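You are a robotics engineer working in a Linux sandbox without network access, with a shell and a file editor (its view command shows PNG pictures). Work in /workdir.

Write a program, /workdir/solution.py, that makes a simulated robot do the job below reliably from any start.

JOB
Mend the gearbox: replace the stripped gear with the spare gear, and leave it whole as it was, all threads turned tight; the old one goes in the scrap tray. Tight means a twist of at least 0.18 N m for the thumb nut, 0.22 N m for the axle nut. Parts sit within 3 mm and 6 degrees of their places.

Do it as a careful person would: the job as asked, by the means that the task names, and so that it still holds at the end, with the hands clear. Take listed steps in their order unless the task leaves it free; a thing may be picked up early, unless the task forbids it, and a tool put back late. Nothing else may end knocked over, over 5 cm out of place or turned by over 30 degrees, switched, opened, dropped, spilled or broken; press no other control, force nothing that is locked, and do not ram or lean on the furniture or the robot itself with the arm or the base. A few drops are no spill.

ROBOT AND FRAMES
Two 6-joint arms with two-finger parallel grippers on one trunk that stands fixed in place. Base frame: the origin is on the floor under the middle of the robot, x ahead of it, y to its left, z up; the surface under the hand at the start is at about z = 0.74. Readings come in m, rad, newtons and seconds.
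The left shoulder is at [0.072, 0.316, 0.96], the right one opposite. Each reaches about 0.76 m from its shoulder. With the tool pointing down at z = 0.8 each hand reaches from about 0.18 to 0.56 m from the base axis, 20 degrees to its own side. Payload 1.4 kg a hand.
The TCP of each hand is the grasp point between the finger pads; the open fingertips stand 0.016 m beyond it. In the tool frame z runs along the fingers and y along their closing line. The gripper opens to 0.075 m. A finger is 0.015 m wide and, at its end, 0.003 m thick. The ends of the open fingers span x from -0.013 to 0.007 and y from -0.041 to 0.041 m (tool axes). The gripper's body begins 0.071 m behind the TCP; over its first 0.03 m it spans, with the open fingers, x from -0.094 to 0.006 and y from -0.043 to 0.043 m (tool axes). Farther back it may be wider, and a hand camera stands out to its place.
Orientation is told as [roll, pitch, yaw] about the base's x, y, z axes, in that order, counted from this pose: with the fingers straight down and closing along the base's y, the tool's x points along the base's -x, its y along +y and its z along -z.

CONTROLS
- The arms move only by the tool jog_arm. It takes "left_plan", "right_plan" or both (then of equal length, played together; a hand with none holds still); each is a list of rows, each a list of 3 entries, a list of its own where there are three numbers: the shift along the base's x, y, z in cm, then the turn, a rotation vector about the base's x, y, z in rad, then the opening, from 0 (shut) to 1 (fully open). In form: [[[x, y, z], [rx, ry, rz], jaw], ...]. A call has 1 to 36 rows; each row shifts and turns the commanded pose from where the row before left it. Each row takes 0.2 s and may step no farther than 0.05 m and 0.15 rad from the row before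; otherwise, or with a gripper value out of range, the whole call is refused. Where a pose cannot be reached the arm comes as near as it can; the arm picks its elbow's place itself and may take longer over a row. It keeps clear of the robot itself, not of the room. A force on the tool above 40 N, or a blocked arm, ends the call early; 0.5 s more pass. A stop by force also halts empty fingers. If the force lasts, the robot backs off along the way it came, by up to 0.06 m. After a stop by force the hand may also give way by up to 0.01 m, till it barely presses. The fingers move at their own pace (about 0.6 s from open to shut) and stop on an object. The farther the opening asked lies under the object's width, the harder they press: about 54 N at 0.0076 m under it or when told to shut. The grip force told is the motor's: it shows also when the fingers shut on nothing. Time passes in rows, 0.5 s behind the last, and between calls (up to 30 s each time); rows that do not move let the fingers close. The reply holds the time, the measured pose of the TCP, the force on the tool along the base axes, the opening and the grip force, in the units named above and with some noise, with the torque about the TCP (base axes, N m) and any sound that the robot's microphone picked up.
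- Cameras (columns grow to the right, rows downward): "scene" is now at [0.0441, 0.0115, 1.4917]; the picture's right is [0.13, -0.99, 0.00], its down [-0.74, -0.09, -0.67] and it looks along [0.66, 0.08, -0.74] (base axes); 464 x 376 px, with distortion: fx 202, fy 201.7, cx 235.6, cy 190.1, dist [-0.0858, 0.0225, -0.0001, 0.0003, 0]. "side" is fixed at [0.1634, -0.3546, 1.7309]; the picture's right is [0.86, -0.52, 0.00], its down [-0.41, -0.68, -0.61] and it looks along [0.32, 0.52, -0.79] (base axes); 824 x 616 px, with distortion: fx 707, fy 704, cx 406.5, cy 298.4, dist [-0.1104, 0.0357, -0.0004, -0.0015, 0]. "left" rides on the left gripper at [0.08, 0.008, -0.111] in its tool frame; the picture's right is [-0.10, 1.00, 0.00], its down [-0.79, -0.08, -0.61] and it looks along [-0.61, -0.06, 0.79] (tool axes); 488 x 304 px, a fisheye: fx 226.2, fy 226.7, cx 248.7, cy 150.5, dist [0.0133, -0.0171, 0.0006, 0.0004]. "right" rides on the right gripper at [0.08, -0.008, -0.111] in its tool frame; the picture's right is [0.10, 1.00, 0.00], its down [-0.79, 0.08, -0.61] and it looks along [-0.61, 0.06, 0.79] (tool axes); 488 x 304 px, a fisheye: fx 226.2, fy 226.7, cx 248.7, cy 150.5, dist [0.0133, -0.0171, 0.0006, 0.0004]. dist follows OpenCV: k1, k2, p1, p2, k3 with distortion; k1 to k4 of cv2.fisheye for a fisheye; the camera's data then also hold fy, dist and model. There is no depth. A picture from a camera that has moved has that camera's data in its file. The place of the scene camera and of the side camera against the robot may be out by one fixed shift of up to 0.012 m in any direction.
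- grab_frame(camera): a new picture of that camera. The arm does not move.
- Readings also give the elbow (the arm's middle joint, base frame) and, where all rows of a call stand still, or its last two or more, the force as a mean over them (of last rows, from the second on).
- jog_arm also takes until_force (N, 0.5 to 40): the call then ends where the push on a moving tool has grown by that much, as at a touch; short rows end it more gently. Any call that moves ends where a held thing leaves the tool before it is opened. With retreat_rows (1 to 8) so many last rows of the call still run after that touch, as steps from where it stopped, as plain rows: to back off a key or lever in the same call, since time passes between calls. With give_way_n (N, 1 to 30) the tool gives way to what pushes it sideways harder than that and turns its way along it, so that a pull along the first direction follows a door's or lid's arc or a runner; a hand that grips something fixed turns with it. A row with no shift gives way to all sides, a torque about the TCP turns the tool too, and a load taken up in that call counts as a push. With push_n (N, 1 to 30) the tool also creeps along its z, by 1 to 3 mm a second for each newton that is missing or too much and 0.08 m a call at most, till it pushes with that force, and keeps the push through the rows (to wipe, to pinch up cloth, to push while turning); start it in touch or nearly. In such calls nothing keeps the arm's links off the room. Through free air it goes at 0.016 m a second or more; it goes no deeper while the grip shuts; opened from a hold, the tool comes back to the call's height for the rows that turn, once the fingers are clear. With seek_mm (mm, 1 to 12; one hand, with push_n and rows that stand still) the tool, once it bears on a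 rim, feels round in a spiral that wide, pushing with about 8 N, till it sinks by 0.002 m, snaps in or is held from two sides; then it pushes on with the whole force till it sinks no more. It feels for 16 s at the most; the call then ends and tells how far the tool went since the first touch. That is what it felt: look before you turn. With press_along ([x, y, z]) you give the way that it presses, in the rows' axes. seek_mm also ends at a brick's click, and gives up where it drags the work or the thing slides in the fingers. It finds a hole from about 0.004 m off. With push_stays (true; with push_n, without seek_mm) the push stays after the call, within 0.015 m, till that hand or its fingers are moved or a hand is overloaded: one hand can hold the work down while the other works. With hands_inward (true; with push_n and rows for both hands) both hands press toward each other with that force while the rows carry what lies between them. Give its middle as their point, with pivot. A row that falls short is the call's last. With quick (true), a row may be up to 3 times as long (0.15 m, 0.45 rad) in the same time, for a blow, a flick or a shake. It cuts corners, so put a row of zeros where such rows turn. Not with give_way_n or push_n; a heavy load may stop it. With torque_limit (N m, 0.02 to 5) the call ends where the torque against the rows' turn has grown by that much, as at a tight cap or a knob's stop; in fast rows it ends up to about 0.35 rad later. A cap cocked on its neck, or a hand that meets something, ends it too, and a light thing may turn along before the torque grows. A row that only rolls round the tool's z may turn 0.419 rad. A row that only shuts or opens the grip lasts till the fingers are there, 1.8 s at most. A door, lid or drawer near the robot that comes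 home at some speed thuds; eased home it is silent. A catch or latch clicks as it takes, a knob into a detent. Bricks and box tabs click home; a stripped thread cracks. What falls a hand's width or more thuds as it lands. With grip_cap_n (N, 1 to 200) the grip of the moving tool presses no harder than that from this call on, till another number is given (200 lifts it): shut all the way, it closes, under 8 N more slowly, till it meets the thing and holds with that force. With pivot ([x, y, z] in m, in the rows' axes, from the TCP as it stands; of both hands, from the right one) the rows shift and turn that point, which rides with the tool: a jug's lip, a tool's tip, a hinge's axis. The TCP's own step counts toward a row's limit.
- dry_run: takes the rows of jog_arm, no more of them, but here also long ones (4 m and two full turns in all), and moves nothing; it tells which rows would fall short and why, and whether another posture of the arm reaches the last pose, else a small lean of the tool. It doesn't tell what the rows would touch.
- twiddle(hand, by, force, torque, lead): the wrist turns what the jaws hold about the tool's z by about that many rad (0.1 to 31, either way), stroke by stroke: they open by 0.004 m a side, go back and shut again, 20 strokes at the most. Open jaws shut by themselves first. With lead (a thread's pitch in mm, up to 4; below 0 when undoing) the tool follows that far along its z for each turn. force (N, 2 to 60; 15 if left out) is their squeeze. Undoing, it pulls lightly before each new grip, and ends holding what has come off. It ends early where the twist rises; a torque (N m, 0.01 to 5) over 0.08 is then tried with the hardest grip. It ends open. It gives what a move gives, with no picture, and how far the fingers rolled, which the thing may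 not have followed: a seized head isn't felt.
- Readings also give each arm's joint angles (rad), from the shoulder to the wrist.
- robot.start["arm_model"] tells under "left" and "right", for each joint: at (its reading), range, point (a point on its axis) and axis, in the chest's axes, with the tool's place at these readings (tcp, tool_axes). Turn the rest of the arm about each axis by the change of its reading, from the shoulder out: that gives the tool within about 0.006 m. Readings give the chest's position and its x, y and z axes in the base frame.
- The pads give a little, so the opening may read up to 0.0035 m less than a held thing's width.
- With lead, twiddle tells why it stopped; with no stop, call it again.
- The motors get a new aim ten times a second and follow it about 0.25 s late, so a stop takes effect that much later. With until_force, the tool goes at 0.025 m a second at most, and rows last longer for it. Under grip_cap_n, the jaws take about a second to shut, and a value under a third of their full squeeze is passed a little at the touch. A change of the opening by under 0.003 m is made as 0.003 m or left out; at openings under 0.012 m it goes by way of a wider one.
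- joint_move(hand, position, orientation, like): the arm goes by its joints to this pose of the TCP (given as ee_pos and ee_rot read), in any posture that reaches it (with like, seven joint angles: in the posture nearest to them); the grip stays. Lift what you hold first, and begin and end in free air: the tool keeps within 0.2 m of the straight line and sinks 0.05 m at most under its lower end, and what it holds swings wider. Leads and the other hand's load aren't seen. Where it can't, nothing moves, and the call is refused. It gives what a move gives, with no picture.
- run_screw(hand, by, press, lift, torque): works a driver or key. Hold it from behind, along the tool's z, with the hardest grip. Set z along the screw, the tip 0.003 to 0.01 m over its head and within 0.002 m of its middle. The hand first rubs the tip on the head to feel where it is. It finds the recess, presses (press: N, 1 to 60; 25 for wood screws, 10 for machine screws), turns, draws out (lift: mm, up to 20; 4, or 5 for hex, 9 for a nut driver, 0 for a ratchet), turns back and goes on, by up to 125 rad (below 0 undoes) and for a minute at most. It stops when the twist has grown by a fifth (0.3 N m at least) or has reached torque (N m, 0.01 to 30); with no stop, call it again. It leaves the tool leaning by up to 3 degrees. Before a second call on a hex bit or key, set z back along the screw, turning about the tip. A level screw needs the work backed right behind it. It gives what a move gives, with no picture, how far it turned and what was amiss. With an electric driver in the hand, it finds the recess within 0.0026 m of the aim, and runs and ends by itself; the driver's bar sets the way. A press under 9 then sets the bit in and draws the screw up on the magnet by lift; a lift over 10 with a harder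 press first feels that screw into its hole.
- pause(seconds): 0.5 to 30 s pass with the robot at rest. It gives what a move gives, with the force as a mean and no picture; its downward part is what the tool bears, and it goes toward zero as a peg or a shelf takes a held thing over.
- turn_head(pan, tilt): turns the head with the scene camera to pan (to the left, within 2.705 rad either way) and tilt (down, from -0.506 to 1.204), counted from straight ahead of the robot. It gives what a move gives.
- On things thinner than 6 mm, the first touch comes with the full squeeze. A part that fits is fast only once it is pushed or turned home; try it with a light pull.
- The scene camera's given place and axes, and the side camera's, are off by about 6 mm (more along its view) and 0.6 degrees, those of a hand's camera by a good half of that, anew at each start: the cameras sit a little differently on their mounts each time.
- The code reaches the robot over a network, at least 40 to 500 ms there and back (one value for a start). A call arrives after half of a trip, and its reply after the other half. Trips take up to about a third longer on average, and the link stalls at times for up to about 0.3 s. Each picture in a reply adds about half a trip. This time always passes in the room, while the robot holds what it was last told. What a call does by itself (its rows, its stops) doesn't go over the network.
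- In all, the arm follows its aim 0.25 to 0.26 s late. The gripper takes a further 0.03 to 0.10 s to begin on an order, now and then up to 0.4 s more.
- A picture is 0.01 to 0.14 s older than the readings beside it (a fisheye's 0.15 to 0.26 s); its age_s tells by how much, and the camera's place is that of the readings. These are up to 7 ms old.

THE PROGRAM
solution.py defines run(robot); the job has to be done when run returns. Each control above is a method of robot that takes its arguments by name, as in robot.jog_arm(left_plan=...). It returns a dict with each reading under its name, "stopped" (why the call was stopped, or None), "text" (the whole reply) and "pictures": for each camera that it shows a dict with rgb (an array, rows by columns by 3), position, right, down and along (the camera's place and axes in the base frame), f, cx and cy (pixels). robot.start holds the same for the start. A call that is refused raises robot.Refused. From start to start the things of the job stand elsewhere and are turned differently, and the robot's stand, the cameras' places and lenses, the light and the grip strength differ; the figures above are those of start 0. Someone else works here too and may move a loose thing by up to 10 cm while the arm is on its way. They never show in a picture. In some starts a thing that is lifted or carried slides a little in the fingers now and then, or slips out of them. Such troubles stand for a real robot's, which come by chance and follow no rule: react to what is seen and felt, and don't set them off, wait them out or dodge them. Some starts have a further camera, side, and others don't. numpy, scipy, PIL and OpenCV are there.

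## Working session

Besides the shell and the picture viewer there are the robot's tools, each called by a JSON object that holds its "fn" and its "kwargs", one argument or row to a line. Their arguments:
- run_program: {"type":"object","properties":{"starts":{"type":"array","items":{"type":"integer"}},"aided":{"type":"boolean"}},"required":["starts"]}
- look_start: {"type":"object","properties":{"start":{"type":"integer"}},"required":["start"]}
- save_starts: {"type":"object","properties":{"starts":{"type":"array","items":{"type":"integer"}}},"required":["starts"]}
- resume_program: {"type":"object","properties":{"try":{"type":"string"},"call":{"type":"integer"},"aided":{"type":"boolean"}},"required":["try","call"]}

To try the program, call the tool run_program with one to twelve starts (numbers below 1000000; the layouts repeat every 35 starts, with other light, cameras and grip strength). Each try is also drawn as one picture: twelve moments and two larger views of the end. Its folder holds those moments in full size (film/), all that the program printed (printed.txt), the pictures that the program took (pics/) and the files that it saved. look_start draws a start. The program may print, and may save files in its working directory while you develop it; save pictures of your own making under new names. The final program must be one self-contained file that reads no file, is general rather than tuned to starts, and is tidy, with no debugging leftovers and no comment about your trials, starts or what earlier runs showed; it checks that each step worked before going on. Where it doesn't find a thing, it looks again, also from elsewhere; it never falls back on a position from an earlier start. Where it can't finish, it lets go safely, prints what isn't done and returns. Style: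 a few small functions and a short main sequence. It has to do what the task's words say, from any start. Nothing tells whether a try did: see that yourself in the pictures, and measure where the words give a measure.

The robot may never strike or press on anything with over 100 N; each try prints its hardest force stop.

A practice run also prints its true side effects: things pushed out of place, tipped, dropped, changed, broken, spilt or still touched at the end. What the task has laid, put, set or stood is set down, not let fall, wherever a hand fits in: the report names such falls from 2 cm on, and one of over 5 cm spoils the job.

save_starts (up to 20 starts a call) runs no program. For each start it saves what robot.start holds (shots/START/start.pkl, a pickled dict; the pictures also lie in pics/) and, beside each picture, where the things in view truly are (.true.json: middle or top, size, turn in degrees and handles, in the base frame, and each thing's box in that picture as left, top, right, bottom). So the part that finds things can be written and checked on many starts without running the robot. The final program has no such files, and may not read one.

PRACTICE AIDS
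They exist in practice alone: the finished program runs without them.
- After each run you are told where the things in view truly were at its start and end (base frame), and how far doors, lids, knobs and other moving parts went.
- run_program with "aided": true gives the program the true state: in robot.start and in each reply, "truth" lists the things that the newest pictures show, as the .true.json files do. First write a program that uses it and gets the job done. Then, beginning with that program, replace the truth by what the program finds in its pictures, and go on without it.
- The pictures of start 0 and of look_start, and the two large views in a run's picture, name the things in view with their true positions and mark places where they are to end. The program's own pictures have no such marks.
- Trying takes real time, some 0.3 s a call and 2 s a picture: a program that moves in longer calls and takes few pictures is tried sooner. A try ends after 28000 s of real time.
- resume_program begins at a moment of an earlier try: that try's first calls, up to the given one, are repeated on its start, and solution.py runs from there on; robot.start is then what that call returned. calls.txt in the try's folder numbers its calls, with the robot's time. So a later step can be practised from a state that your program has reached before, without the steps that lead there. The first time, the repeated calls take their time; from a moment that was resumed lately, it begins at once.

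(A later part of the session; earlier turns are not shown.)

```bash
cd /workdir && cat src/arm.py
```

```text
from parts import *


# ---------------------------------------------------------------- the arms

DOWN = np.diag([-1., 1., -1.])
JOINTS = [0, 1, 3, 4, 5, 6]
LAG = np.array([[8, 26, 13, 19, 16, 15], [8, 33, 19, 20, 16.5, 15]]) / 1e3  # by friction, going up and down
STIFFNESS = np.array([80, 80, 80, 10, 10, 10])  # N m for each rad
MOUNTS = {'left': pose([.0805, .0078, -.1105], rotation([-.4966, -.5473, 1.6017])),
          'right': pose([.0806, -.0080, -.1115], rotation([-.5335, -.4835, 1.4155]))}
FINGER = np.array([[7.5, 2.26, 13.3], [7.5, 6.93, -13.2], [7.5, 23.1, -52.2],  # the front face's outer edge
                   [-45.6, 0, -45], [-7.25, 0, 16], [7.5, 0, 13.3]]) / 1e3
WRIST = pose([-0.044, 0, -0.185])  # in the tool's frame
OPEN = 0.075


class Failed(Exception):
    """A step that could not be done."""


def hand_pose(p, yaw, lean=0.0):
    """The tool at p, turned by yaw, its fingers leaning away from the camera by lean."""
    return pose(p, rotation([0, 0, yaw]) @ rotation([0, -lean, 0]) @ DOWN)


def lean_of(T):
    return np.arctan2(-T[2, 0], -T[2, 2])


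def on_finger(points, sign, opening):
    return (points + [0, opening / 2, 0]) * [1, sign, 1]


def hand_points(opening):
    """Points on the underside of the fingers, the gripper's body and its camera, in the tool's frame."""
    levels = np.array([[-9, 3, 16], [-26, 7, -13], [-50, 23, -52], [-62, 23, -71]]) / 1e3
    levels = np.vstack([np.linspace(a, b, 5) for a, b in zip(levels, levels[1:])])
    finger = np.array([[x, y, z] for back, outer, z in levels for x in np.linspace(back, .0075, 7) for y in (0, outer)])
    grid = lambda x, y, z: np.stack(np.meshgrid(x, y, z), -1).reshape(-1, 3) / 1e3
    return np.vstack([on_finger(finger, 1, opening), on_finger(finger, -1, opening),
                      grid(np.linspace(-94, 7, 11), np.linspace(-46, 46, 10), [-71]),
                      grid(np.linspace(15, 98, 9), [-22, -11, 0, 11, 22], [-100])])


class Chain:
    """Kinematics of one arm."""

    def __init__(self, start, side):
        m, chest = start['arm_model'][side], np.array(start['chest position'])
        self.zero, self.limits = np.array(m['at'])[JOINTS], np.array(m['range'])[JOINTS]
        self.points, self.axes = np.array(m['point'])[JOINTS] + chest, unit(np.array(m['axis'])[JOINTS])
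        self.tool = pose(m['tcp'] + chest, Rot.from_matrix(np.array(m['tool_axes']).T).as_matrix())

    def forward(self, q, point=np.zeros(3)):
        """The tool's pose, and the Jacobian of a point in the tool."""
        T, points, axes = np.eye(4), [], []
        for on_axis, axis, angle in zip(self.points, self.axes, q - self.zero):
            points.append(apply(T, on_axis))
            axes.append(T[:3, :3] @ axis)
            R = rotation(axis * angle)
            T = T @ pose(on_axis - R @ on_axis, R)
        T, axes = T @ self.tool, np.array(axes)
        return T, np.vstack([np.cross(axes, apply(T, point) - points).T, axes.T])

    def inverse(self, T, q, point=np.zeros(3), margin=0.03):
        """Joint angles near q that put a point in the tool where T has it, with the tool turned as nearly so as can be."""
        weight = np.array([1, 1, 1, .03, .03, .03])
        low, high = self.limits[:, 0] + margin, self.limits[:, 1] - margin
        low[2] = 0.3 + 2.5 * margin  # a straight elbow spoils the force readings
        q = np.clip(q, low, high)
        for _ in range(40):
            here, J = self.forward(q, point)
            error, J = difference(T @ pose(point), here @ pose(point)) * weight, J * weight[:, None]
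            step = np.linalg.solve(J.T @ J + 1e-6 * np.eye(6), J.T @ error)
            J[:, ((q <= low) & (step < 0)) | ((q >= high) & (step > 0))] = 0
            step = np.linalg.solve(J.T @ J + 1e-6 * np.eye(6), J.T @ error)
            if np.abs(step).max() < 1e-5:
                break
            q = np.clip(q + step * min(1, 0.3 / np.abs(step).max()), low, high)
        return q

    def bearing(self, p):
        x, y = p[:2] - self.points[0, :2]
        return np.arctan2(y, x)


class Arm:
    """One arm. Its poses are true ones: the readings, corrected by the error of the wrist that its camera last showed."""

    def __init__(self, robot, side):
        self.robot, self.side, self.chain = robot, side, Chain(robot.start, side)
        self.mount, self.error = MOUNTS[side], np.zeros(6)
        self.opening, self.rows, self.point, self.load = OPEN, [], np.zeros(3), 0.0
        self.read(robot.start)
        self.aim = self.reading

    def read(self, reply):
        get = lambda name: np.array(reply[f'{self.side}_{name}'])
        self.stopped = reply['stopped'] or ('out of reach' if 'out of reach' in reply['text'] else None)
        self.width, self.force, self.torque = float(get('width')), get('wrist_force'), get('torque')
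        read = pose(get('ee_pos'), Rot.from_euler('xyz', get('ee_rot')).as_matrix() @ DOWN)
        q = get('joint angles')[JOINTS]
        T, J = self.chain.forward(q)
        JW = J.T * [100, 100, 100, 1, 1, 1]
        self.q = q + np.linalg.solve(JW @ J + np.eye(6), JW @ difference(read, T))
        self.reading = pose(read[:3, 3], self.chain.forward(self.q)[0][:3, :3])

    def heading(self, T):
        return np.kron(np.eye(2), rotation([0, 0, self.chain.bearing((T @ WRIST)[:3, 3])]))

    def offset(self, T, error):
        return moved(T @ WRIST, self.heading(T) @ error) @ inv(WRIST)

    @property
    def tool(self):
        return self.offset(self.reading, self.error)

    def correct(self, tool):
        self.error = self.heading(self.reading).T @ difference(tool @ WRIST, self.reading @ WRIST)

    def as_read(self, T):
        return self.offset(T, -self.error)

    def shortfall(self, T, margin=0.1):
        """By what angle the tool would miss T, with a margin kept in every joint."""
        T, bearing = self.as_read(T), self.chain.bearing(T[:3, 3])
        guess = np.array([-bearing, 0.7, 1.4, 1.0, 1.57, wrapped(yaw_of(T) - bearing)])
        return norm(difference(T, self.chain.forward(self.chain.inverse(T, guess, margin=margin))[0]))

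    def picture(self):
        return View(self.robot.grab_frame(camera=self.side)['pictures'][self.side])

    def view(self):
        """A picture from the hand, with the gripper itself marked as not free."""
        view, tool = self.picture(), self.tool
        view.T = tool @ self.mount
        root = np.array([[7.5, 24, -52], [7.5, 25, -66], [-70, 24, -70], [-70, 0, -70], [7.5, 0, -66]]) / 1e3
        tip = FINGER[[0, 1, 4, 5]] + [0, 0, 0.001]
        patches = [on_finger(patch, sign, self.width) for sign in (-1, 1)
                   for patch in (np.vstack([tip, [-.026, 0, -.013]]), np.vstack([FINGER[1:5], root]))]
        patches.append(np.array([[x, y * (0.045 + 0.3 * self.width), z] for y in np.linspace(-1, 1, 7)
                                 for x, z in ((0.008, -0.058), (0.008, -0.13))]))
        for patch in patches:
            hull = cv2.convexHull(np.round(view.project(apply(tool, patch))).astype(np.int32))
            cv2.fillPoly(view.free, [hull], 0)
            cv2.polylines(view.free, [hull], True, 0, 3)
        return view

    def calibrate(self):
        """Find how the camera sits on the hand, from the outlines of the open fingers; how well they showed."""
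        view, so_far = self.picture(), np.zeros(6)
        spans = [(0, 1, .1, .9, 14), (1, 2, .1, .9, 20), (3, 4, .25, .85, 20), (5, 0, .2, .8, 4)]
        points = np.vstack([FINGER[a] + np.linspace(t0, t1, n)[:, None] * (FINGER[b] - FINGER[a])
                            for a, b, t0, t1, n in spans])
        along = np.vstack([np.tile(unit(FINGER[b] - FINGER[a]) / 500, (n, 1)) for a, b, _, _, n in spans])
        X = np.vstack([on_finger(points, sign, OPEN) for sign in (1, -1)])
        along = np.vstack([along * [sign, 1, sign] for sign in (1, -1)])
        view.T, sides = MOUNTS[self.side], np.tile([[LIGHT], [BLACK]], len(X))
        for reach in (10, 4, 2):
            normal = normals(view, X, along)[0]
            step, sure = settle(-jacobian(view, X, normal, view.T[:3, 3]), find_edges(view, X, normal, sides, reach),
                                2.0, np.repeat([0.0025, 0.005], 3), so_far, reach)
            so_far += step
            view.T = moved(view.T, step)
        self.mount = view.T
        return min(half.mean() for half in np.split(sure, 2))

    def resync(self):
        """Put the command where the arm is."""
        here = self.reading
        angles = Rot.from_matrix(here[:3, :3] @ DOWN).as_euler('xyz')
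        try:
            self.read(self.robot.joint_move(hand=self.side, position=here[:3, 3].tolist(), orientation=angles.tolist()))
            self.aim = here
        except self.robot.Refused:
            self.aim = here if self.stopped else self.aim

    def queue(self, aims):
        """Add rows that run through these commanded poses."""
        for T in aims:
            d = difference(T, self.aim)
            n = int(max(norm(d[:3]) / 0.045, norm(d[3:]) / 0.145)) + 1
            shift, turn = np.round([d[:3] * 100 / n, d[3:] / n], 7).tolist()
            self.rows += [[shift, turn, float(self.opening / OPEN)]] * n
            self.aim = T

    def play(self, aims=(), **options):
        """Run the queued rows, then these commanded poses; True unless the call was stopped."""
        self.queue(aims)
        rows, self.rows = self.rows, []
        for i in range(0, len(rows), 36):
            self.read(self.robot.jog_arm(**{self.side + '_plan': rows[i:i + 36]}, **options))
            if self.stopped:
                return False
        return True

    def leading(self, path):
        """Commands for a path of joint angles, each joint led by as much as friction and load make it lag."""
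        path = np.array([self.q] + list(path))
        ahead = path[np.minimum(np.arange(1, len(path)) + 1, len(path) - 1)] - path[:-1]
        way, aims = np.zeros(6), []
        for q, step in zip(path[1:], ahead):
            way = np.where(np.abs(step) > 1e-5, np.sign(step), way) * (np.ptp(path, axis=0) > 0.002)
            sag = self.load * self.chain.forward(q, self.point)[1][2] / STIFFNESS
            lead = q + way * np.where(way > 0, *LAG) + abs(way) * sag
            aims.append(self.chain.forward(np.clip(lead, *(self.chain.limits.T + [[0.003], [-0.003]])))[0])
        return aims

    def follow(self, path, rest=2, **options):
        aims = self.leading(path)
        return self.play(aims + aims[-1:] * rest, **options)

    def joints(self, poses):
        path = [self.q]
        for T in poses:
            path.append(self.chain.inverse(self.as_read(T), path[-1], self.point))
        return path[1:]

    def eased(self, poses, speed):
        """A pose for each row on the way through these, gently starting and ending."""
        poses = [self.tool] + list(poses)
        steps = [difference(b, a) for a, b in zip(poses, poses[1:])]
        time = np.cumsum([0] + [max(norm(d[:3]) / speed, norm(d[3:]) / 0.13) + 1e-6 for d in steps])
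        s = np.linspace(0, 1, int(1.5 * time[-1]) + 3)[1:]
        index = np.interp(s * s * (3 - 2 * s) * time[-1], time, range(len(time))) * (1 - 1e-9)
        return [moved(poses[int(k)], steps[int(k)] * (k % 1)) for k in index]

    def go(self, *poses, speed=0.03, **options):
        return self.follow(self.joints(self.eased(poses, speed)), **options)

    def nudge(self, shift):
        """A small level shift of the working point by the wrist alone, whose joints move finest."""
        step = np.zeros(6)
        step[3:5] = np.linalg.solve(self.chain.forward(self.q, self.point)[1][:2, 3:5], shift[:2])
        self.follow([self.q + step * s for s in (0.5, 1)])

    def grip(self, opening, **options):
        self.opening = opening
        self.play([self.aim] * 2, **options)
```

```bash
cd /workdir && cat src/bench.py
```

```text
from arm import *


# ---------------------------------------------------------------- the bench: what stands where, and getting about

ON_SEAT = np.array([0, 0, 0, 0, 0, 0.1])
ON_TABLE = np.array([0.005, 0.005, 0, 0, 0, 0.1])
PARKED = np.array([0.0007, 0.0007, 0, 0, 0, 0.05])
ON_PIN = np.array([0.0007, 0.0007, 0.003, 0.02, 0.02, 0.03])
IN_HAND = np.array([0.002, 0.002, 0.002, 0.03, 0.03, 0.05])
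TAUGHT, TRACKED, LOST = np.array([0.0015, 0.0015, 0.001, 0.006, 0.006, 0.006]), np.repeat([0.003, 0.015], 3), np.repeat([0.01, 0.06], 3)
NEAR, WIDE = (8, 3, 2), (22, 10, 4, 2)
PAD = np.array([0, 0, 0.008])
CELL, MAP_CORNER, MAP_SIZE = 0.002, np.array([0.0, -0.7]), (500, 750)
SEEN = 0.4


class Slipped(Failed):
    """The part is not in the fingers."""


def grasp_pose(part, p, yaw, lean=0.0):
    return hand_pose(p + [0, 0, part.grip_z - PAD[2]], yaw, lean) @ pose(-PAD)


def underside(part):
    return np.vstack([apply(solid.T, spaced(solid.outline * scale, solid.z[0], 0.008))
                      for solid in part.solids[:2] for scale in (1, 0.7, 0.4, 0.1)])


def height_map(parts, margin):
    """How high things reach within margin of each cell of the table."""
    heights = np.full(MAP_SIZE, TABLE_Z, np.float32)
    for solid, T in sorted(placed(parts), key=lambda item: item[0].z[1] + item[1][2, 3]):
        top = apply(T, np.insert(solid.outline, 2, solid.z[1], 1))
        cv2.fillPoly(heights, [np.round((top[:, 1::-1] - MAP_CORNER[::-1]) / CELL).astype(np.int32)], top[:, 2].max())
    return cv2.dilate(heights, cv2.getStructuringElement(cv2.MORPH_ELLIPSE, (2 * int(margin / CELL) + 1,) * 2))


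def heights_under(heights, X):
    i, j = np.clip(np.round((X[:, :2] - MAP_CORNER) / CELL).astype(int), 0, np.array(MAP_SIZE) - 1).T
    return heights[i, j]


def clears(heights, X, gap):
    """Whether the points stay gap above all that stands on the table."""
    under = heights_under(heights, X)
    return np.all((under < TABLE_Z + 0.001) | (X[:, 2] > under + gap))


class Bench:
    """What is known of the things on the table, and the arms' ways of looking and moving among them."""

    def __init__(self, robot):
        self.robot, self.parts = robot, make_parts()
        self.left, self.right = Arm(robot, 'left'), Arm(robot, 'right')
        self.frame, self.mounted, self.parked = self.parts['frame'], [], []
        self.held = self.holder = self.in_hand = None
        self.taught = {}

    def standing(self, *without):
        return [part for part in self.parts.values() if part.T is not None and part not in (self.held, *without)]

    def loosen(self, part):
        """Steer by this part no longer."""
        self.mounted, self.parked = ([p for p in parts if p is not part] for parts in (self.mounted, self.parked))

    def seat(self, part):
        return self.frame.T @ part.seat

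    def hand_yaw(self, part):
        """The left hand's yaw for gripping the part on its seat."""
        bearing = self.left.chain.bearing(self.seat(part)[:3, 3])
        return bearing + np.clip(wrapped(yaw_of(self.frame.T) + part.hand_yaw - bearing), -1.85, 1.75)

    def fit(self, view, arm, part=None, slack=TRACKED, reach=NEAR):
        """Correct the arm's pose, the held part's and that of one more part from a picture of that arm's."""
        fitted = self.mounted + self.parked
        for p in fitted:
            p.slack = ON_SEAT * (0 < p.period < np.pi) if p in self.mounted else PARKED
        if part not in (None, self.held, *fitted):
            part.slack = ON_TABLE
            fitted.append(part)
        if self.held:
            self.held.T, self.held.slack = arm.tool @ self.in_hand, IN_HAND
            fitted.append(self.held)
        view.T = arm.tool @ arm.mount
        align(view, fitted, self.standing(*fitted), arm.tool[:3, 3], slack, reach, self.held)
        arm.correct(view.T @ inv(arm.mount))
        if self.held:
            self.in_hand = inv(arm.tool) @ self.held.T

    def gearbox_found(self):
        shown = sum(part.shown for part in self.mounted)
        return sum(part.found * part.shown for part in self.mounted) / shown if shown > 60 else None

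    def belief(self, arm):
        return arm.error, self.in_hand, {part: part.T for part in self.standing()}

    def believe(self, arm, belief):
        arm.error, self.in_hand, poses = belief
        for part, T in poses.items():
            part.T = T

    def look(self, arm, taught=None):
        """Take a picture and fit what is known to it, ever more widely if the gearbox is not where it was thought.

        taught is the arm's error at an earlier visit to this place, where it had a better view."""
        arm.error, usual = (arm.error, TRACKED) if taught is None else (taught, TAUGHT)
        view, before = arm.view(), self.belief(arm)
        best, to_beat = before, SEEN
        for attempt, (slack, reach) in enumerate(((usual, NEAR), (LOST, WIDE), (LOST, NEAR))):
            if attempt == 2:
                arm.correct(swivelled(view, self.standing()) @ inv(arm.mount))
            self.fit(view, arm, None, slack, reach)
            found = self.gearbox_found() or float(attempt == 0)
            if found > to_beat:
                best, to_beat = self.belief(arm), found + 0.08
            self.believe(arm, best if to_beat > 0.6 or attempt == 2 else before)
            view.T = arm.tool @ arm.mount
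            if to_beat > 0.6:
                break
        return view

    def check_grip(self, arm):
        if arm is self.holder and arm.width < self.held.width - 0.008:
            part = self.release()
            part.T = None
            raise Slipped(f'the {part.name} left the fingers')

    def move(self, arm, *poses, **options):
        """Go through poses in free air; fail if something is in the way or the held part is gone."""
        stopped = None if arm.go(*poses, **options) else arm.stopped
        if stopped:
            arm.resync()
        self.check_grip(arm)
        if stopped:
            raise Failed(f'the {arm.side} arm was stopped: {stopped}')

    def travel(self, arm, goal):
        """Go to a pose, with the other arm at rest."""
        self.rest(self.right if arm is self.left else self.left)
        self.carry(arm, goal)

    def carry(self, arm, goal):
        """Go to a pose over all that is in the way, and no higher than that needs."""
        heights, points = height_map(self.standing(), 0.012), hand_points(max(arm.width, arm.opening))
        if arm is self.holder:
            points = np.vstack([points, apply(self.in_hand, underside(self.held))])
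        a, b = (np.r_[T[:3, 3], yaw_of(T), lean_of(T)] for T in (arm.tool, goal))
        for end in (a, b):
            end[3] = arm.chain.bearing(end) + wrapped(end[3] - arm.chain.bearing(end))
        way = np.linspace(a, b, 2 + int(max(norm(b[:2] - a[:2]) / 0.01, norm(b[3:] - a[3:]) / 0.08)))
        X = [apply(hand_pose(w[:3], *w[3:]), points) for w in way]
        need = way[:, 2] + 0.02 + [(heights_under(heights, x) - x[:, 2]).max() for x in X]
        need = np.maximum(need, max(min(a[2], b[2]), 0 if arm is self.holder or len(way) < 5 else TABLE_Z + 0.105))
        need[0], need[-1] = max(need[0], a[2]), max(need[-1], b[2])
        need = ndimage.maximum_filter1d(need, 7)
        way[:, 2] = np.minimum(np.maximum.accumulate(need), np.maximum.accumulate(need[::-1])[::-1])
        across = [hand_pose(w[:3], *w[3:]) for w in way]
        if way[0, 2] > a[2] + 0.004:
            self.move(arm, across[0], speed=0.015)
        self.move(arm, *across)
        if way[-1, 2] > b[2] + 0.004:
            self.move(arm, goal, speed=0.012)
        arm.resync()
        self.check_grip(arm)

    def rest(self, arm):
        goal = hand_pose([0.3, arm.chain.points[0, 1], 0.95], 0)
        if norm((goal - arm.tool)[:3, 3]) > 0.03:
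            self.carry(arm, goal)

    def trim(self, arm, goal, tolerance, in_height=0.002):
        """Nudge the working point level with the table till it is over where goal has it."""
        for _ in range(2):
            off = apply(goal, arm.point) - apply(arm.tool, arm.point)
            if abs(off[2]) > in_height or norm(off[:2]) > 0.004:
                self.move(arm, goal, speed=0.006)
            elif norm(off[:2]) > tolerance:
                arm.nudge(off)

    def hold(self, arm, part):
        """Note that the shut fingers have the part, which they have centred."""
        if abs(arm.width - part.width) > 0.005:
            arm.grip(part.opening)
            raise Slipped(f'the fingers missed the {part.name}')
        self.loosen(part)
        self.held, self.holder, self.in_hand = part, arm, inv(arm.tool) @ part.T
        self.in_hand[1, 3] -= apply(self.in_hand, np.array([0, 0, part.grip_z - PAD[2]]))[1]
        arm.point, arm.load = self.in_hand[:3, 3].copy(), part.weight

    def release(self):
        """Note that the hand bears its part no longer, and return that part."""
        part, arm = self.held, self.holder
        self.held, self.holder, arm.point, arm.load = None, None, np.zeros(3), 0.0
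        return part

    def let_go(self, arm, part):
        """Open the fingers with no strain left in the arm, and draw them up."""
        arm.resync()
        arm.grip(part.opening)
        if self.held:
            self.release()
        self.move(arm, raised(arm.tool, 0.028), speed=0.01)
```

```bash
cd /workdir && cat src/job.py
```

```text
from bench import *


# ---------------------------------------------------------------- finding the things

TRAY_FLOOR = 0.004
TIGHT = 0.44  # N m as read, with the wrist's friction


def gearbox_poses(bench, view):
    """Where the gearbox may stand: under something like its axle nut, turned so that its bridge lies on red."""
    nut, bridge = bench.parts['axle nut'], bench.parts['bridge']
    level = np.array([0, 0, nut.seat[2, 3]])
    end = apply(bridge.seat, np.array([[x, y, 0.01] for x in (-0.015, 0.015) for y in np.linspace(-0.09, -0.03, 7)]))
    for _, T in likely_poses(view, nut, np.array([0.5, view.T[1, 3], TABLE_Z]) + level, 0.25, [], ANY):
        poses = [upright(T[:3, 3] - level, yaw) for yaw in np.radians(np.arange(0, 360, 3))]
        red = [view.likeness[view.pixels(view.project(apply(G, end)))][:, RED].mean() for G in poses]
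        yield poses[np.argmax(ndimage.gaussian_filter1d(red, 2, mode='wrap'))]


def find_gearbox(bench):
    arm, whole = bench.left, [part for part in bench.parts.values() if part.name not in ('spare gear', 'tray')]
    for y in (0.26, 0.1, 0.34):
        bench.travel(arm, hand_pose([0.41, y, 0.99], 0, 0.35))
        view = arm.view()
        for T in list(gearbox_poses(bench, view)):
            bench.mounted, arm.error = whole, np.zeros(6)
            for part in whole:
                part.T = T @ part.seat
            bench.fit(view, arm, None, LOST, WIDE)
            if (bench.gearbox_found() or 0) > SEEN:
                return
        bench.mounted, arm.error = [], np.zeros(6)
        for part in whole:
            part.T = None
    raise Failed('the gearbox was not found')


def square_up(bench):
    """Look at the gearbox from several places, and set its pose so that the hand's way between them agrees."""
    arm, seen, read = bench.left, [], []
    for offset in ([-0.04, -0.05, 0.2], [-0.04, 0.05, 0.2], [-0.04, -0.05, 0.2], [-0.04, -0.16, 0.2]):
        bench.travel(arm, hand_pose(bench.frame.T[:3, 3] + offset, 0, 0.15))
        view = arm.view()
        bench.fit(view, arm, None, LOST, WIDE)
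        for part in bench.mounted[-3:]:
            find_turn(view, part, bench.standing(part))
        bench.fit(view, arm)
        if (bench.gearbox_found() or 0) > SEEN:
            seen.append(apply(inv(bench.frame.T), arm.tool[:3, 3])[:2] @ [1, 1j])
            read.append(arm.reading[:2, 3] @ [1, 1j])
        if len(seen) > 1:
            yaw = np.angle(np.vdot(np.array(seen) - np.mean(seen), np.array(read) - np.mean(read)))
            origin = np.mean(read) - np.mean(seen) * np.exp(1j * yaw)
            change = upright([origin.real, origin.imag, TABLE_Z], yaw) @ inv(bench.frame.T)
            arm.correct(change @ arm.tool)
            for part in bench.mounted:
                part.T = change @ part.T
    if len(seen) < 3:
        raise Failed('the gearbox could not be measured')


def wake(bench, arm):
    """Raise the open hand and learn how its camera sits."""
    arm.resync()
    bench.move(arm, raised(arm.tool, 0.97 - arm.tool[2, 3]))
    sign = np.sign(arm.chain.points[0, 1])
    for y, yaw in ((0.2, -0.9), (0.12, -1.4), (0.3, -0.3)):
        bench.move(arm, hand_pose([0.28, y * sign, 0.97], yaw * sign))
        if arm.calibrate() > SEEN:
            return
    raise Failed(f'the {arm.side} camera does not show the fingers')


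def views_of_table(bench):
    """Pictures of the table from the head and, from more and more places, from the left hand."""
    scene = lambda: View(bench.robot.grab_frame(camera='scene')['pictures']['scene'])
    yield scene()
    if not bench.held:
        bench.left.opening = OPEN
        for x, y, yaw in ((-0.02, 0, 0), (0.03, -0.08, 1.5), (-0.12, -0.15, -0.5), (-0.2, -0.1, 0), (-0.15, 0.05, 0.8),
                          (0.03, 0.08, -1.5)):
            bench.travel(bench.left, hand_pose(bench.frame.T[:3, 3] + [x, y, 0.22], yaw, 0.15))
            yield bench.look(bench.left)
            yield scene()
    for pan in (0.4, -0.4, 0.0):
        bench.robot.turn_head(pan=pan, tilt=1.0)
        yield scene()


def whereabouts(bench, part):
    """Poses that a loose part may have: the last one known, then what ever more pictures suggest."""
    if part.T is not None:
        yield part.T
    part.T = None
    for view in views_of_table(bench):
        for score, T in likely_poses(view, part, np.array([0.5, 0.1, TABLE_Z]), 0.45, bench.standing()):
            if score > 0.35:
                yield T
                part.T = None


def sight(bench, arm, part):
    """Whether a picture from where the hand is shows the loose part, where it was thought to be or near there."""
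    view, guess = bench.look(arm), part.T
    error = arm.error
    for part.T in [guess] + [T for _, T in likely_poses(view, part, guess[:3, 3], 0.12, bench.standing(part))]:
        arm.error = error
        bench.fit(view, arm, part, TRACKED if arm is bench.left else LOST)
        find_turn(view, part, bench.standing(part))
        arm.error = error
        bench.fit(view, arm, part, TRACKED if arm is bench.left else LOST)
        if part.found > SEEN and part.shown > 15:
            return True
    arm.error, part.T = error, guess
    return False


# ---------------------------------------------------------------- taking from the table and setting down

def has_room(bench, arm, part, tool, heights):
    """Whether the open hand fits at this pose, short of the robot itself and the table's far side and left end."""
    X = apply(tool, hand_points(part.opening))
    bounds = np.maximum(bench.frame.T[:2, 3] + [0.1, 0.24], tool[:2, 3] + 0.05)
    return (clears(heights, X, 0.008) and np.all(X[:, :2] < bounds) and X[-45:, 2].min() > TABLE_Z + 0.012
            and np.all(X[:, 0] > 0.198 - 0.5 * np.maximum(0, X[:, 2] - 0.82))
            and arm.shortfall(tool) < 0.01 and arm.shortfall(raised(tool, 0.04), 0.05) < 0.03)


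def grasp_yaw(bench, arm, lean, part, T, heights, either_way=False):
    """The handiest yaw for gripping a part that stands at T in the way it has to be held on its seat, if there is one."""
    bearing, period = arm.chain.bearing(T[:3, 3]), min(part.period or 0.25, np.pi * (2 - either_way))
    first = wrapped(yaw_of(T) + bench.hand_yaw(part) - yaw_of(bench.seat(part)) - bearing, period)
    for off in sorted(first + period * np.arange(-8, 9), key=abs):
        if abs(off) < 2 and has_room(bench, arm, part, grasp_pose(part, T[:3, 3], bearing + off, lean), heights):
            return bearing + off


def holds(bench):
    """Arms and leans of the fingers, the handiest first."""
    arms = bench.left, bench.right
    return [(arm, np.radians(lean)) for leans in ((0, 30, 42), (52,)) for arm in arms for lean in leans]


def choose_grasp(bench, part, arm, lean):
    """Arm, yaw and lean for taking a part from the table, and whether that is the hold wished for."""
    heights = height_map(bench.standing(part), 0.006)
    for a, slant, makeshift in [(arm, lean, False)] + [(*hold, True) for hold in holds(bench)]:
        yaw = grasp_yaw(bench, a, slant, part, part.T, heights, makeshift)
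        if yaw is not None:
            return a, yaw, slant, not makeshift


def locate(bench, part, arm, lean=0.0):
    """Find a loose part and stand a hand over it; return how that hand is to take it."""
    bench.loosen(part)
    above = max(0.035, part.height - part.grip_z + 0.028)
    for part.T in whereabouts(bench, part):
        for _ in range(3):
            grasp, guess = choose_grasp(bench, part, arm, lean), part.T
            if grasp is None:
                break
            hand, yaw, slant, _ = grasp
            hand.opening = part.opening
            bench.travel(hand, raised(grasp_pose(part, guess[:3, 3], yaw, slant), above))
            if not sight(bench, hand, part):
                break
            grasp = choose_grasp(bench, part, arm, lean)
            if grasp and grasp[0] is hand and grasp[2] == slant and abs(grasp[1] - yaw) < 0.15 \
                    and norm(part.T[:2, 3] - guess[:2, 3]) < 0.01:
                return grasp
    raise Failed(f'the {part.name} was not found')


def come_to(bench, arm, goal):
    bench.move(arm, goal, speed=0.006)
    bench.trim(arm, goal, 0.0015)
    if arm.tool[2, 3] > goal[2, 3] + 0.006:
        bench.move(arm, raised(arm.tool, 0.02), speed=0.01)
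        raise Failed('something is in the way of the fingers')


def take(bench, arm, part):
    arm.grip(0, grip_cap_n=200)
    bench.hold(arm, part)


def fetch(bench, part, arm, lean=0.0):
    """Take a part from the table with this arm and lean, by way of another spot if it can't be had so where it is."""
    for _ in range(3):
        hand, yaw, slant, as_wished = locate(bench, part, arm, lean)
        come_to(bench, hand, grasp_pose(part, part.T[:3, 3], yaw, slant))
        take(bench, hand, part)
        bench.move(hand, raised(hand.tool, 0.025), speed=0.01)
        if as_wished:
            return
        park(bench, hand, arm, lean)
    raise Failed(f'the {part.name} could not be gripped as needed')


def free_spot(bench, arm, next_arm, next_lean):
    """A pose on the table in which the held part can be left, and taken again with that arm and lean.

    It is near by, and only for a hand-over in the strip that both arms reach."""
    part, handing_over = bench.held, bench.right in (arm, next_arm)
    here, end = apply(arm.tool, arm.point), 0.09 if handing_over else 0.6
    spots = [np.array([x, y, TABLE_Z]) for x in np.arange(0.28, 0.5, 0.02) for y in np.arange(-0.16, end, 0.02)]
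    spots.sort(key=lambda p: norm(p - here) + 2 * max(0, (0.04 if handing_over else 0.16) - p[1]))
    foot, turn = underside(part), yaw_of(inv(bench.in_hand))
    for margins in ((0.028, 0.014), (0.014, 0.008)):
        wide, close = (height_map(bench.standing(), margin) for margin in margins)
        for p, off in product(spots, (0, 0.5, -0.5, 1, -1, 1.5, -1.5)):
            T = upright(p, arm.chain.bearing(p) + off - turn)
            X = apply(T, foot)
            if (X[:, 0].min() > 0.245 and X[:, 1].max() < bench.frame.T[1, 3] + 0.24 and clears(wide, X, 1)
                    and has_room(bench, arm, part, T @ inv(bench.in_hand), close)
                    and grasp_yaw(bench, next_arm, next_lean, part, T, close) is not None):
                return T
    raise Failed(f'there is no free spot for the {part.name}')


def set_down(bench, arm, T):
    """From just above, lower the held part to the pose T and leave it there."""
    part = bench.held
    for depth in (0.004, 0.009, 0.014):
        goal = raised(T, -depth) @ inv(bench.in_hand)
        bench.move(arm, goal, speed=0.006)
        if arm.tool[2, 3] > goal[2, 3] + 0.002:
            break
    stands = arm.tool @ bench.in_hand
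    if stands[2, 3] > T[2, 3] + 0.008:
        bench.move(arm, raised(arm.tool, 0.03), speed=0.01)
        raise Failed(f'something is in the way of the {part.name}')
    part.T = upright([*stands[:2, 3], T[2, 3]], yaw_of(stands))
    bench.let_go(arm, part)


def check_hold(bench, arm, taught=None):
    """See how the held part sits in the fingers, in which it may have turned or slid."""
    part, view, best = bench.held, bench.look(arm, taught), (-1, None)
    for slide in (0, 0.005, 0.01):
        part.T = arm.tool @ pose([0, 0, slide]) @ bench.in_hand
        examine(bench, view, part, IN_HAND)
        best = max(best, (part.found, part.T), key=lambda entry: entry[0])
        if part.found > SEEN:
            break
    bench.in_hand = inv(arm.tool) @ best[1]
    arm.point = bench.in_hand[:3, 3].copy()


def park(bench, arm, next_arm, next_lean=0.0):
    part, T = bench.held, free_spot(bench, arm, next_arm, next_lean)
    bench.travel(arm, raised(T, 0.022) @ inv(bench.in_hand))
    check_hold(bench, arm)
    set_down(bench, arm, T)
    bench.parked.append(part)


# ---------------------------------------------------------------- off and on the gearbox

def lift_off(bench):
    """Draw the held part up till it is clear of what it sat on."""
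    arm, part = bench.left, bench.held
    top = bench.frame.T[2, 3] + part.clear + 0.006
    goal = raised(arm.tool, max(0.002, top - apply(arm.tool, arm.point)[2]))
    for extra in (0, 0.008, 0.016):
        bench.move(arm, raised(goal, extra), speed=0.008)
        if apply(arm.tool, arm.point)[2] > top - 0.004:
            return
    raise Failed(f'the {part.name} does not come off')


def approach(bench, part, yaw):
    """Bring the open left hand round a part that is on its pin."""
    arm = bench.left
    arm.opening, goal = part.opening, grasp_pose(part, part.T[:3, 3], yaw, part.lean)
    bench.travel(arm, raised(goal, 0.025))
    bench.look(arm)
    come_to(bench, arm, goal)


def examine(bench, view, part, slack):
    """Fit one part to a picture whose camera is placed already; whether it shows there."""
    others, part.slack = bench.standing(part), slack
    align(view, [part], others, view.T[:3, 3], np.zeros(6))
    if not part.is_long:
        find_turn(view, part, others)
        align(view, [part], others, view.T[:3, 3], np.zeros(6))
    return part.found > SEEN and part.shown > 15


def height_on_pin(bench, part):
    """How far above its seat a part is on its pin, as the left hand sees it from where it is; None if it is not there."""
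    bench.loosen(part)
    seat = part.T = bench.seat(part)
    view, best = bench.look(bench.left), (0, None)
    for height in np.arange(0, part.clear - part.seat[2, 3], 0.005):
        part.T = raised(seat, height)
        if examine(bench, view, part, ON_PIN) and part.found > best[0]:
            best = part.found, part.T
        if best[0] > 0.6:
            break
    part.T = best[1]
    return None if part.T is None else part.T[2, 3] - seat[2, 3]


def is_seated(bench, part):
    height = height_on_pin(bench, part)
    return height is not None and height < 0.0025


TRIES = [(0, 0, 0), (0, 0, 0), (0, 0, 1), (0, 0, -1), (1, 0, 0), (-1, 0, 0), (0, 1, 0), (0, -1, 0),
         (1, 1, 2), (-1, -1, -2), (1, -1, 1), (-1, 1, -1), (2, 0, 0), (-2, 0, 0), (0, 2, 0), (0, -2, 0)]


def seat_for_held(bench, hand_yaw):
    """The held part's pose on its seat: in mesh with its neighbour, and turned so that the hand comes nearest to this yaw."""
    part, seat = bench.held, bench.seat(bench.held)
    if part.mesh:
        driver = bench.parts[part.mesh[0]]
        seat = seat @ upright(yaw=part.mesh[1] * wrapped(yaw_of(driver.T) - yaw_of(bench.seat(driver)), driver.period))
    turn = wrapped(hand_yaw - yaw_of(seat @ inv(bench.in_hand)))
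    return seat @ upright(yaw=turn - (wrapped(turn, part.period) if part.period and not part.pitch else 0))


def lower_onto(bench, hand_yaw):
    """Lower the held part down its pin, to its seat or a nut to its thread; where it catches, lift, look and aim anew."""
    arm, part, seat = bench.left, bench.held, seat_for_held(bench, hand_yaw)
    height = lambda: (arm.tool @ bench.in_hand)[2, 3] - seat[2, 3]
    level, taught = bench.frame.T[2, 3] + part.clear - seat[2, 3] + 0.004, bench.taught.get(part)
    bench.travel(arm, raised(seat, level + 0.012) @ inv(bench.in_hand))
    check_hold(bench, arm, taught)
    seat = seat_for_held(bench, hand_yaw)
    for x, y, turn in TRIES:
        offset = upright([0.0009 * x, 0.0009 * y, 0], 0.0009 * turn / part.radius)
        aim = lambda h: raised(seat @ offset, h) @ inv(bench.in_hand)
        bench.move(arm, aim(level), speed=0.005)
        bench.look(arm, taught)
        arm.point = bench.in_hand[:3, 3].copy()
        bench.trim(arm, aim(height()), 0.0006)
        target = height()
        while part.run + 0.001 < height() < target + 0.004:
            target = max(height() - 0.014, part.run - 0.004)
            bench.move(arm, aim(target), speed=0.004)
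        if height() < (part.run + 0.002 if part.pitch else 0.004):
            part.T = raised(seat, part.run)
            return
        level = height() + 0.004
        bench.move(arm, aim(level + 0.004), speed=0.005)
    raise Failed(f'the {part.name} does not go on')


# ---------------------------------------------------------------- nuts

def plan_strokes(bench, part):
    """Choose the hand's lean at a nut, and the widest span of yaws through which it can turn it so.

    At the least of these leans the wrist stands right over the nut, and the arm's long links keep still."""
    top = bench.seat(part)[:3, 3] + [0, 0, part.run]
    yaws = yaw_of(bench.frame.T) + np.radians(np.arange(part.sweep[0], part.sweep[1] + 1, 5))
    for lean in np.radians([10, 15, 20, 25]):
        spans, count = ndimage.label([bench.left.shortfall(grasp_pose(part, top, yaw, lean)) < 0.005 for yaw in yaws])
        span = max((yaws[spans == k + 1] for k in range(count)), key=len, default=[])
        if len(span) > len(yaws) / 2:
            part.lean, part.span = lean, (span[0], span[-1])
            return
    raise Failed(f'the {part.name} is out of reach')


def arc(T, centre, angle):
    """The poses, row by row, in which a hand at T turns about an upright axis."""
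    return [twist(np.r_[0, 0, 0, 0, 0, a], centre) @ T for a in np.linspace(0, angle, int(abs(angle) / 0.115) + 2)[1:]]


def stroke(arm, part, angle, press=0.0, **options):
    """Shut on a nut and turn it, with the command lower by press; whether the turn ran to its end."""
    arm.opening = 0
    arm.queue([arm.aim] * 2)
    ran_free = arm.follow(arm.joints(arc(raised(arm.tool, -press), part.T[:3, 3], angle)), grip_cap_n=200, **options)
    if arm.width < part.width - 0.008:
        raise Slipped(f'the {part.name} is not on its stud')
    return ran_free


def comes_away(arm):
    """Pull lightly on the gripped nut; whether it is off its thread."""
    start = arm.tool
    for pull in (0.016, 0.024, 0.032):
        arm.go(raised(start, pull), speed=0.012)
        if arm.tool[2, 3] > start[2, 3] + 0.009:
            return True
        if arm.force[2] < -6:
            return False
    arm.go(start, speed=0.012)
    return False


def swing_back(bench, part, yaw, bias):
    """Open and go round the nut to this yaw, aiming off by bias; return how to aim off next time."""
    arm, centre = bench.left, part.T[:3, 3]
    goal, bearing = grasp_pose(part, centre, yaw, part.lean), arm.chain.bearing(centre)
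    angle = wrapped(yaw - bearing) - wrapped(yaw_of(arm.tool) - bearing)
    arm.resync()
    arm.opening = part.opening
    arm.queue([arm.aim] * 2)
    poses = arc(grasp_pose(part, centre, yaw - angle, part.lean), centre, angle)
    if not arm.follow(arm.joints([pose(bias * (i + 1) / len(poses)) @ T for i, T in enumerate(poses)])):
        raise Failed(f'the hand was stopped at the {part.name}: {arm.stopped}')
    bench.look(arm)
    miss = (goal - arm.tool)[:3, 3]
    bench.trim(arm, goal, 0.002, 0.003)
    return np.clip(bias + 0.7 * miss, -0.008, 0.008)


def unscrew(bench, part):
    """Undo a nut stroke by stroke, with a light pull after the last ones, and end holding it."""
    arm, bias, (first, last) = bench.left, np.zeros(3), part.span
    approach(bench, part, first)
    bench.loosen(part)
    top, step = bench.seat(part)[2, 3] + part.run, part.pitch * (last - first) / (2 * np.pi)
    for _ in range(int(1.6 * part.run / step)):
        in_hand = inv(arm.tool) @ part.T
        part.T = raised(part.T, min(step, top - part.T[2, 3]))
        if stroke(arm, part, last - first) and part.T[2, 3] > top - 0.001 and comes_away(arm):
            part.T = arm.tool @ in_hand
            return bench.hold(arm, part)
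        bias = swing_back(bench, part, first, bias)
    raise Failed(f'the {part.name} does not come off its thread')


def tighten(arm, part, room):
    """Grip a nut and turn it on in small steps, through room at most; whether its twist grew to TIGHT."""
    arm.grip(0, grip_cap_n=200)
    start, torques = arm.reading, [0.0]
    for angle in np.arange(0.07, min(room, 0.9), 0.05):
        arm.play([twist(np.r_[0, 0, 0, 0, 0, -angle], part.T[:3, 3]) @ start] * 2)
        torques.append(arm.torque[2])
        if min(torques[-2:]) > TIGHT:
            return True
        if arm.stopped or angle > 0.2 and max(torques) < 0.2:
            break
    return False


def screw_on(bench, part):
    """Set the held nut on its thread, run it down and turn it tight."""
    arm, bias, (last, first) = bench.left, np.zeros(3), part.span
    lower_onto(bench, first)
    bench.release()
    to_go, limit, span = part.run, 0.25, first - last
    while to_go > -part.run / 2:
        start = arm.tool
        ran_free = stroke(arm, part, -span, 0.002, torque_limit=limit if to_go < 0.002 else 0.5)
        turned = span / 2 - wrapped(yaw_of(arm.tool) - yaw_of(start) + span / 2)
        to_go -= part.pitch * max(turned, 0.3) / (2 * np.pi)
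        part.T = raised(bench.seat(part), max(to_go, 0))
        bias = swing_back(bench, part, first, bias)
        if not ran_free:
            if tighten(arm, part, span):
                return bench.let_go(arm, part)
            limit = min(limit + 0.05, 0.45)
            swing_back(bench, part, first, np.zeros(3))
    raise Failed(f'the {part.name} does not get tight')


# ---------------------------------------------------------------- the job

def survey(bench):
    """Wake both arms, and find the gearbox, the spare gear and the tray."""
    for arm in (bench.right, bench.left):
        wake(bench, arm)
    find_gearbox(bench)
    square_up(bench)
    for name in ('axle nut', 'near thumb nut', 'far thumb nut'):
        plan_strokes(bench, bench.parts[name])
    bench.travel(bench.left, hand_pose([0.26, bench.frame.T[1, 3] + 0.1, 0.97], 0))
    for name in ('tray', 'spare gear'):
        bench.parts[name].T = next(whereabouts(bench, bench.parts[name]), None)


def overlook(bench):
    """Put the open left hand where its camera shows the whole gearbox."""
    bench.left.opening = OPEN
    bench.travel(bench.left, hand_pose(bench.frame.T[:3, 3] + [-0.04, -0.04, 0.2], 0, 0.15))


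def is_on_pin(bench, part):
    if part in bench.mounted or part in bench.parked:
        return part in bench.mounted
    known = part.T
    if known is not None and norm((known - bench.seat(part))[:2, 3]) > 0.03:
        return False
    overlook(bench)
    return height_on_pin(bench, part) is not None


def take_off(bench, part):
    """Take a part off the gearbox and end holding it."""
    if part.pitch:
        unscrew(bench, part)
    else:
        approach(bench, part, bench.hand_yaw(part))
        bench.taught[part] = bench.left.error
        take(bench, bench.left, part)
    lift_off(bench)


def get(bench, part):
    """Have a part in the left hand, from wherever it is."""
    if is_on_pin(bench, part):
        take_off(bench, part)
    else:
        fetch(bench, part, bench.left, part.lean)


def put_aside(bench, part):
    get(bench, part)
    park(bench, bench.left, bench.left, part.lean)


def way_into_tray(bench, part, T):
    """Arm, yaw and lean with which a part can be stood at T."""
    heights = height_map(bench.standing(part, bench.parts['tray']), 0.006)
    for arm, lean in holds(bench):
        yaw = grasp_yaw(bench, arm, lean, part, T, heights)
        if yaw is not None:
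            return arm, yaw, lean
    raise Failed('the scrap tray is out of reach')


def has_its_colour(view, part):
    """Whether the picture has the part's colour on what shows of its main body."""
    body = part.solids[0]
    uv = view.project(apply(part.T, spaced(body.outline * 0.7, body.z[1], 0.002)))
    return view.likeness[view.pixels(uv[view.is_free(uv)])][:, body.material].sum() > 0.2 * view.is_free(uv).sum()


def scrap(bench, part):
    """Take the stripped gear off and stand it in the tray, with a new grip if the left hand can't reach there as it is."""
    tray = bench.parts['tray']
    if is_on_pin(bench, part):
        take_off(bench, part)
    for tray.T in whereabouts(bench, tray):
        for _ in range(3):
            guess = raised(tray.T, TRAY_FLOOR)
            arm, yaw, lean = way_into_tray(bench, part, guess)
            if bench.holder is not arm or abs(lean_of(inv(bench.in_hand)) - lean) > 0.2:
                if bench.held:
                    park(bench, bench.holder, arm, lean)
                fetch(bench, part, arm, lean)
            turn = yaw - yaw_of(inv(bench.in_hand))
            bench.travel(arm, raised(upright(guess[:3, 3], turn), 0.045) @ inv(bench.in_hand))
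            check_hold(bench, arm)
            if not sight(bench, arm, tray):
                break
            if norm(tray.T[:2, 3] - guess[:2, 3]) < 0.012:
                set_down(bench, arm, raised(upright(tray.T[:3, 3], turn), TRAY_FLOOR))
                if not has_its_colour(bench.look(arm), part):
                    raise Failed(f'the {part.name} is not in the tray')
                return
    raise Failed('the scrap tray was not found')


def put_on(bench, part):
    """Fetch a part, put it on its seat, a nut turned tight, and see that it sits there."""
    arm = bench.left
    if part.mesh:
        overlook(bench)
        driver = bench.parts[part.mesh[0]]
        find_turn(bench.look(arm), driver, bench.standing(driver))
    get(bench, part)
    if part.pitch:
        screw_on(bench, part)
    else:
        lower_onto(bench, bench.hand_yaw(part))
        bench.let_go(arm, part)
    if not is_seated(bench, part):
        overlook(bench)
        if not is_seated(bench, part):
            raise Failed(f'the {part.name} is not on its seat')
    part.T = upright(bench.seat(part)[:3, 3], yaw_of(bench.seat(part) if part.is_long else part.T))
    bench.mounted.append(part)


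def free_hands(bench):
    """Set down what is held, and open a hand that is shut."""
    for arm in (bench.left, bench.right):
        arm.resync()
        if arm is bench.holder:
            if norm((apply(arm.tool, arm.point) - bench.seat(bench.held)[:3, 3])[:2]) < 0.01:
                lift_off(bench)
            park(bench, arm, arm, bench.held.lean)
        if arm.opening == 0:
            arm.grip(np.clip(arm.width + 0.015, 0.04, OPEN))


def withdraw(bench):
    """Take both hands away from the work, empty."""
    free_hands(bench)
    for arm in sorted((bench.left, bench.right), key=lambda arm: -arm.tool[2, 3]):
        bench.rest(arm)


def insist(bench, step, *parts):
    """Do a step, beginning it anew a few times if something goes wrong; whether it got done."""
    for attempt in range(5):
        try:
            if attempt:
                free_hands(bench)
            step(bench, *parts)
            return True
        except (Failed, bench.robot.Refused) as trouble:
            print(f'Trouble: {trouble}.')
    return False


def mend(bench):
    parts = bench.parts
    over_the_gear = [parts[name] for name in ('output gear', 'bridge', 'far thumb nut', 'near thumb nut',
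                                              'wheel', 'spacer', 'axle nut')]
    steps = ([(survey,)] + [(put_aside, part) for part in reversed(over_the_gear)] + [(scrap, parts['stripped gear'])]
             + [(put_on, part) for part in [parts['spare gear']] + over_the_gear])
    while steps and insist(bench, *steps[0]):
        steps.pop(0)
    insist(bench, withdraw)
    for step, *things in steps:
        print('Not done:', step.__name__.replace('_', ' '), *[f'the {part.name}' for part in things])


def run(robot):
    mend(Bench(robot))
```

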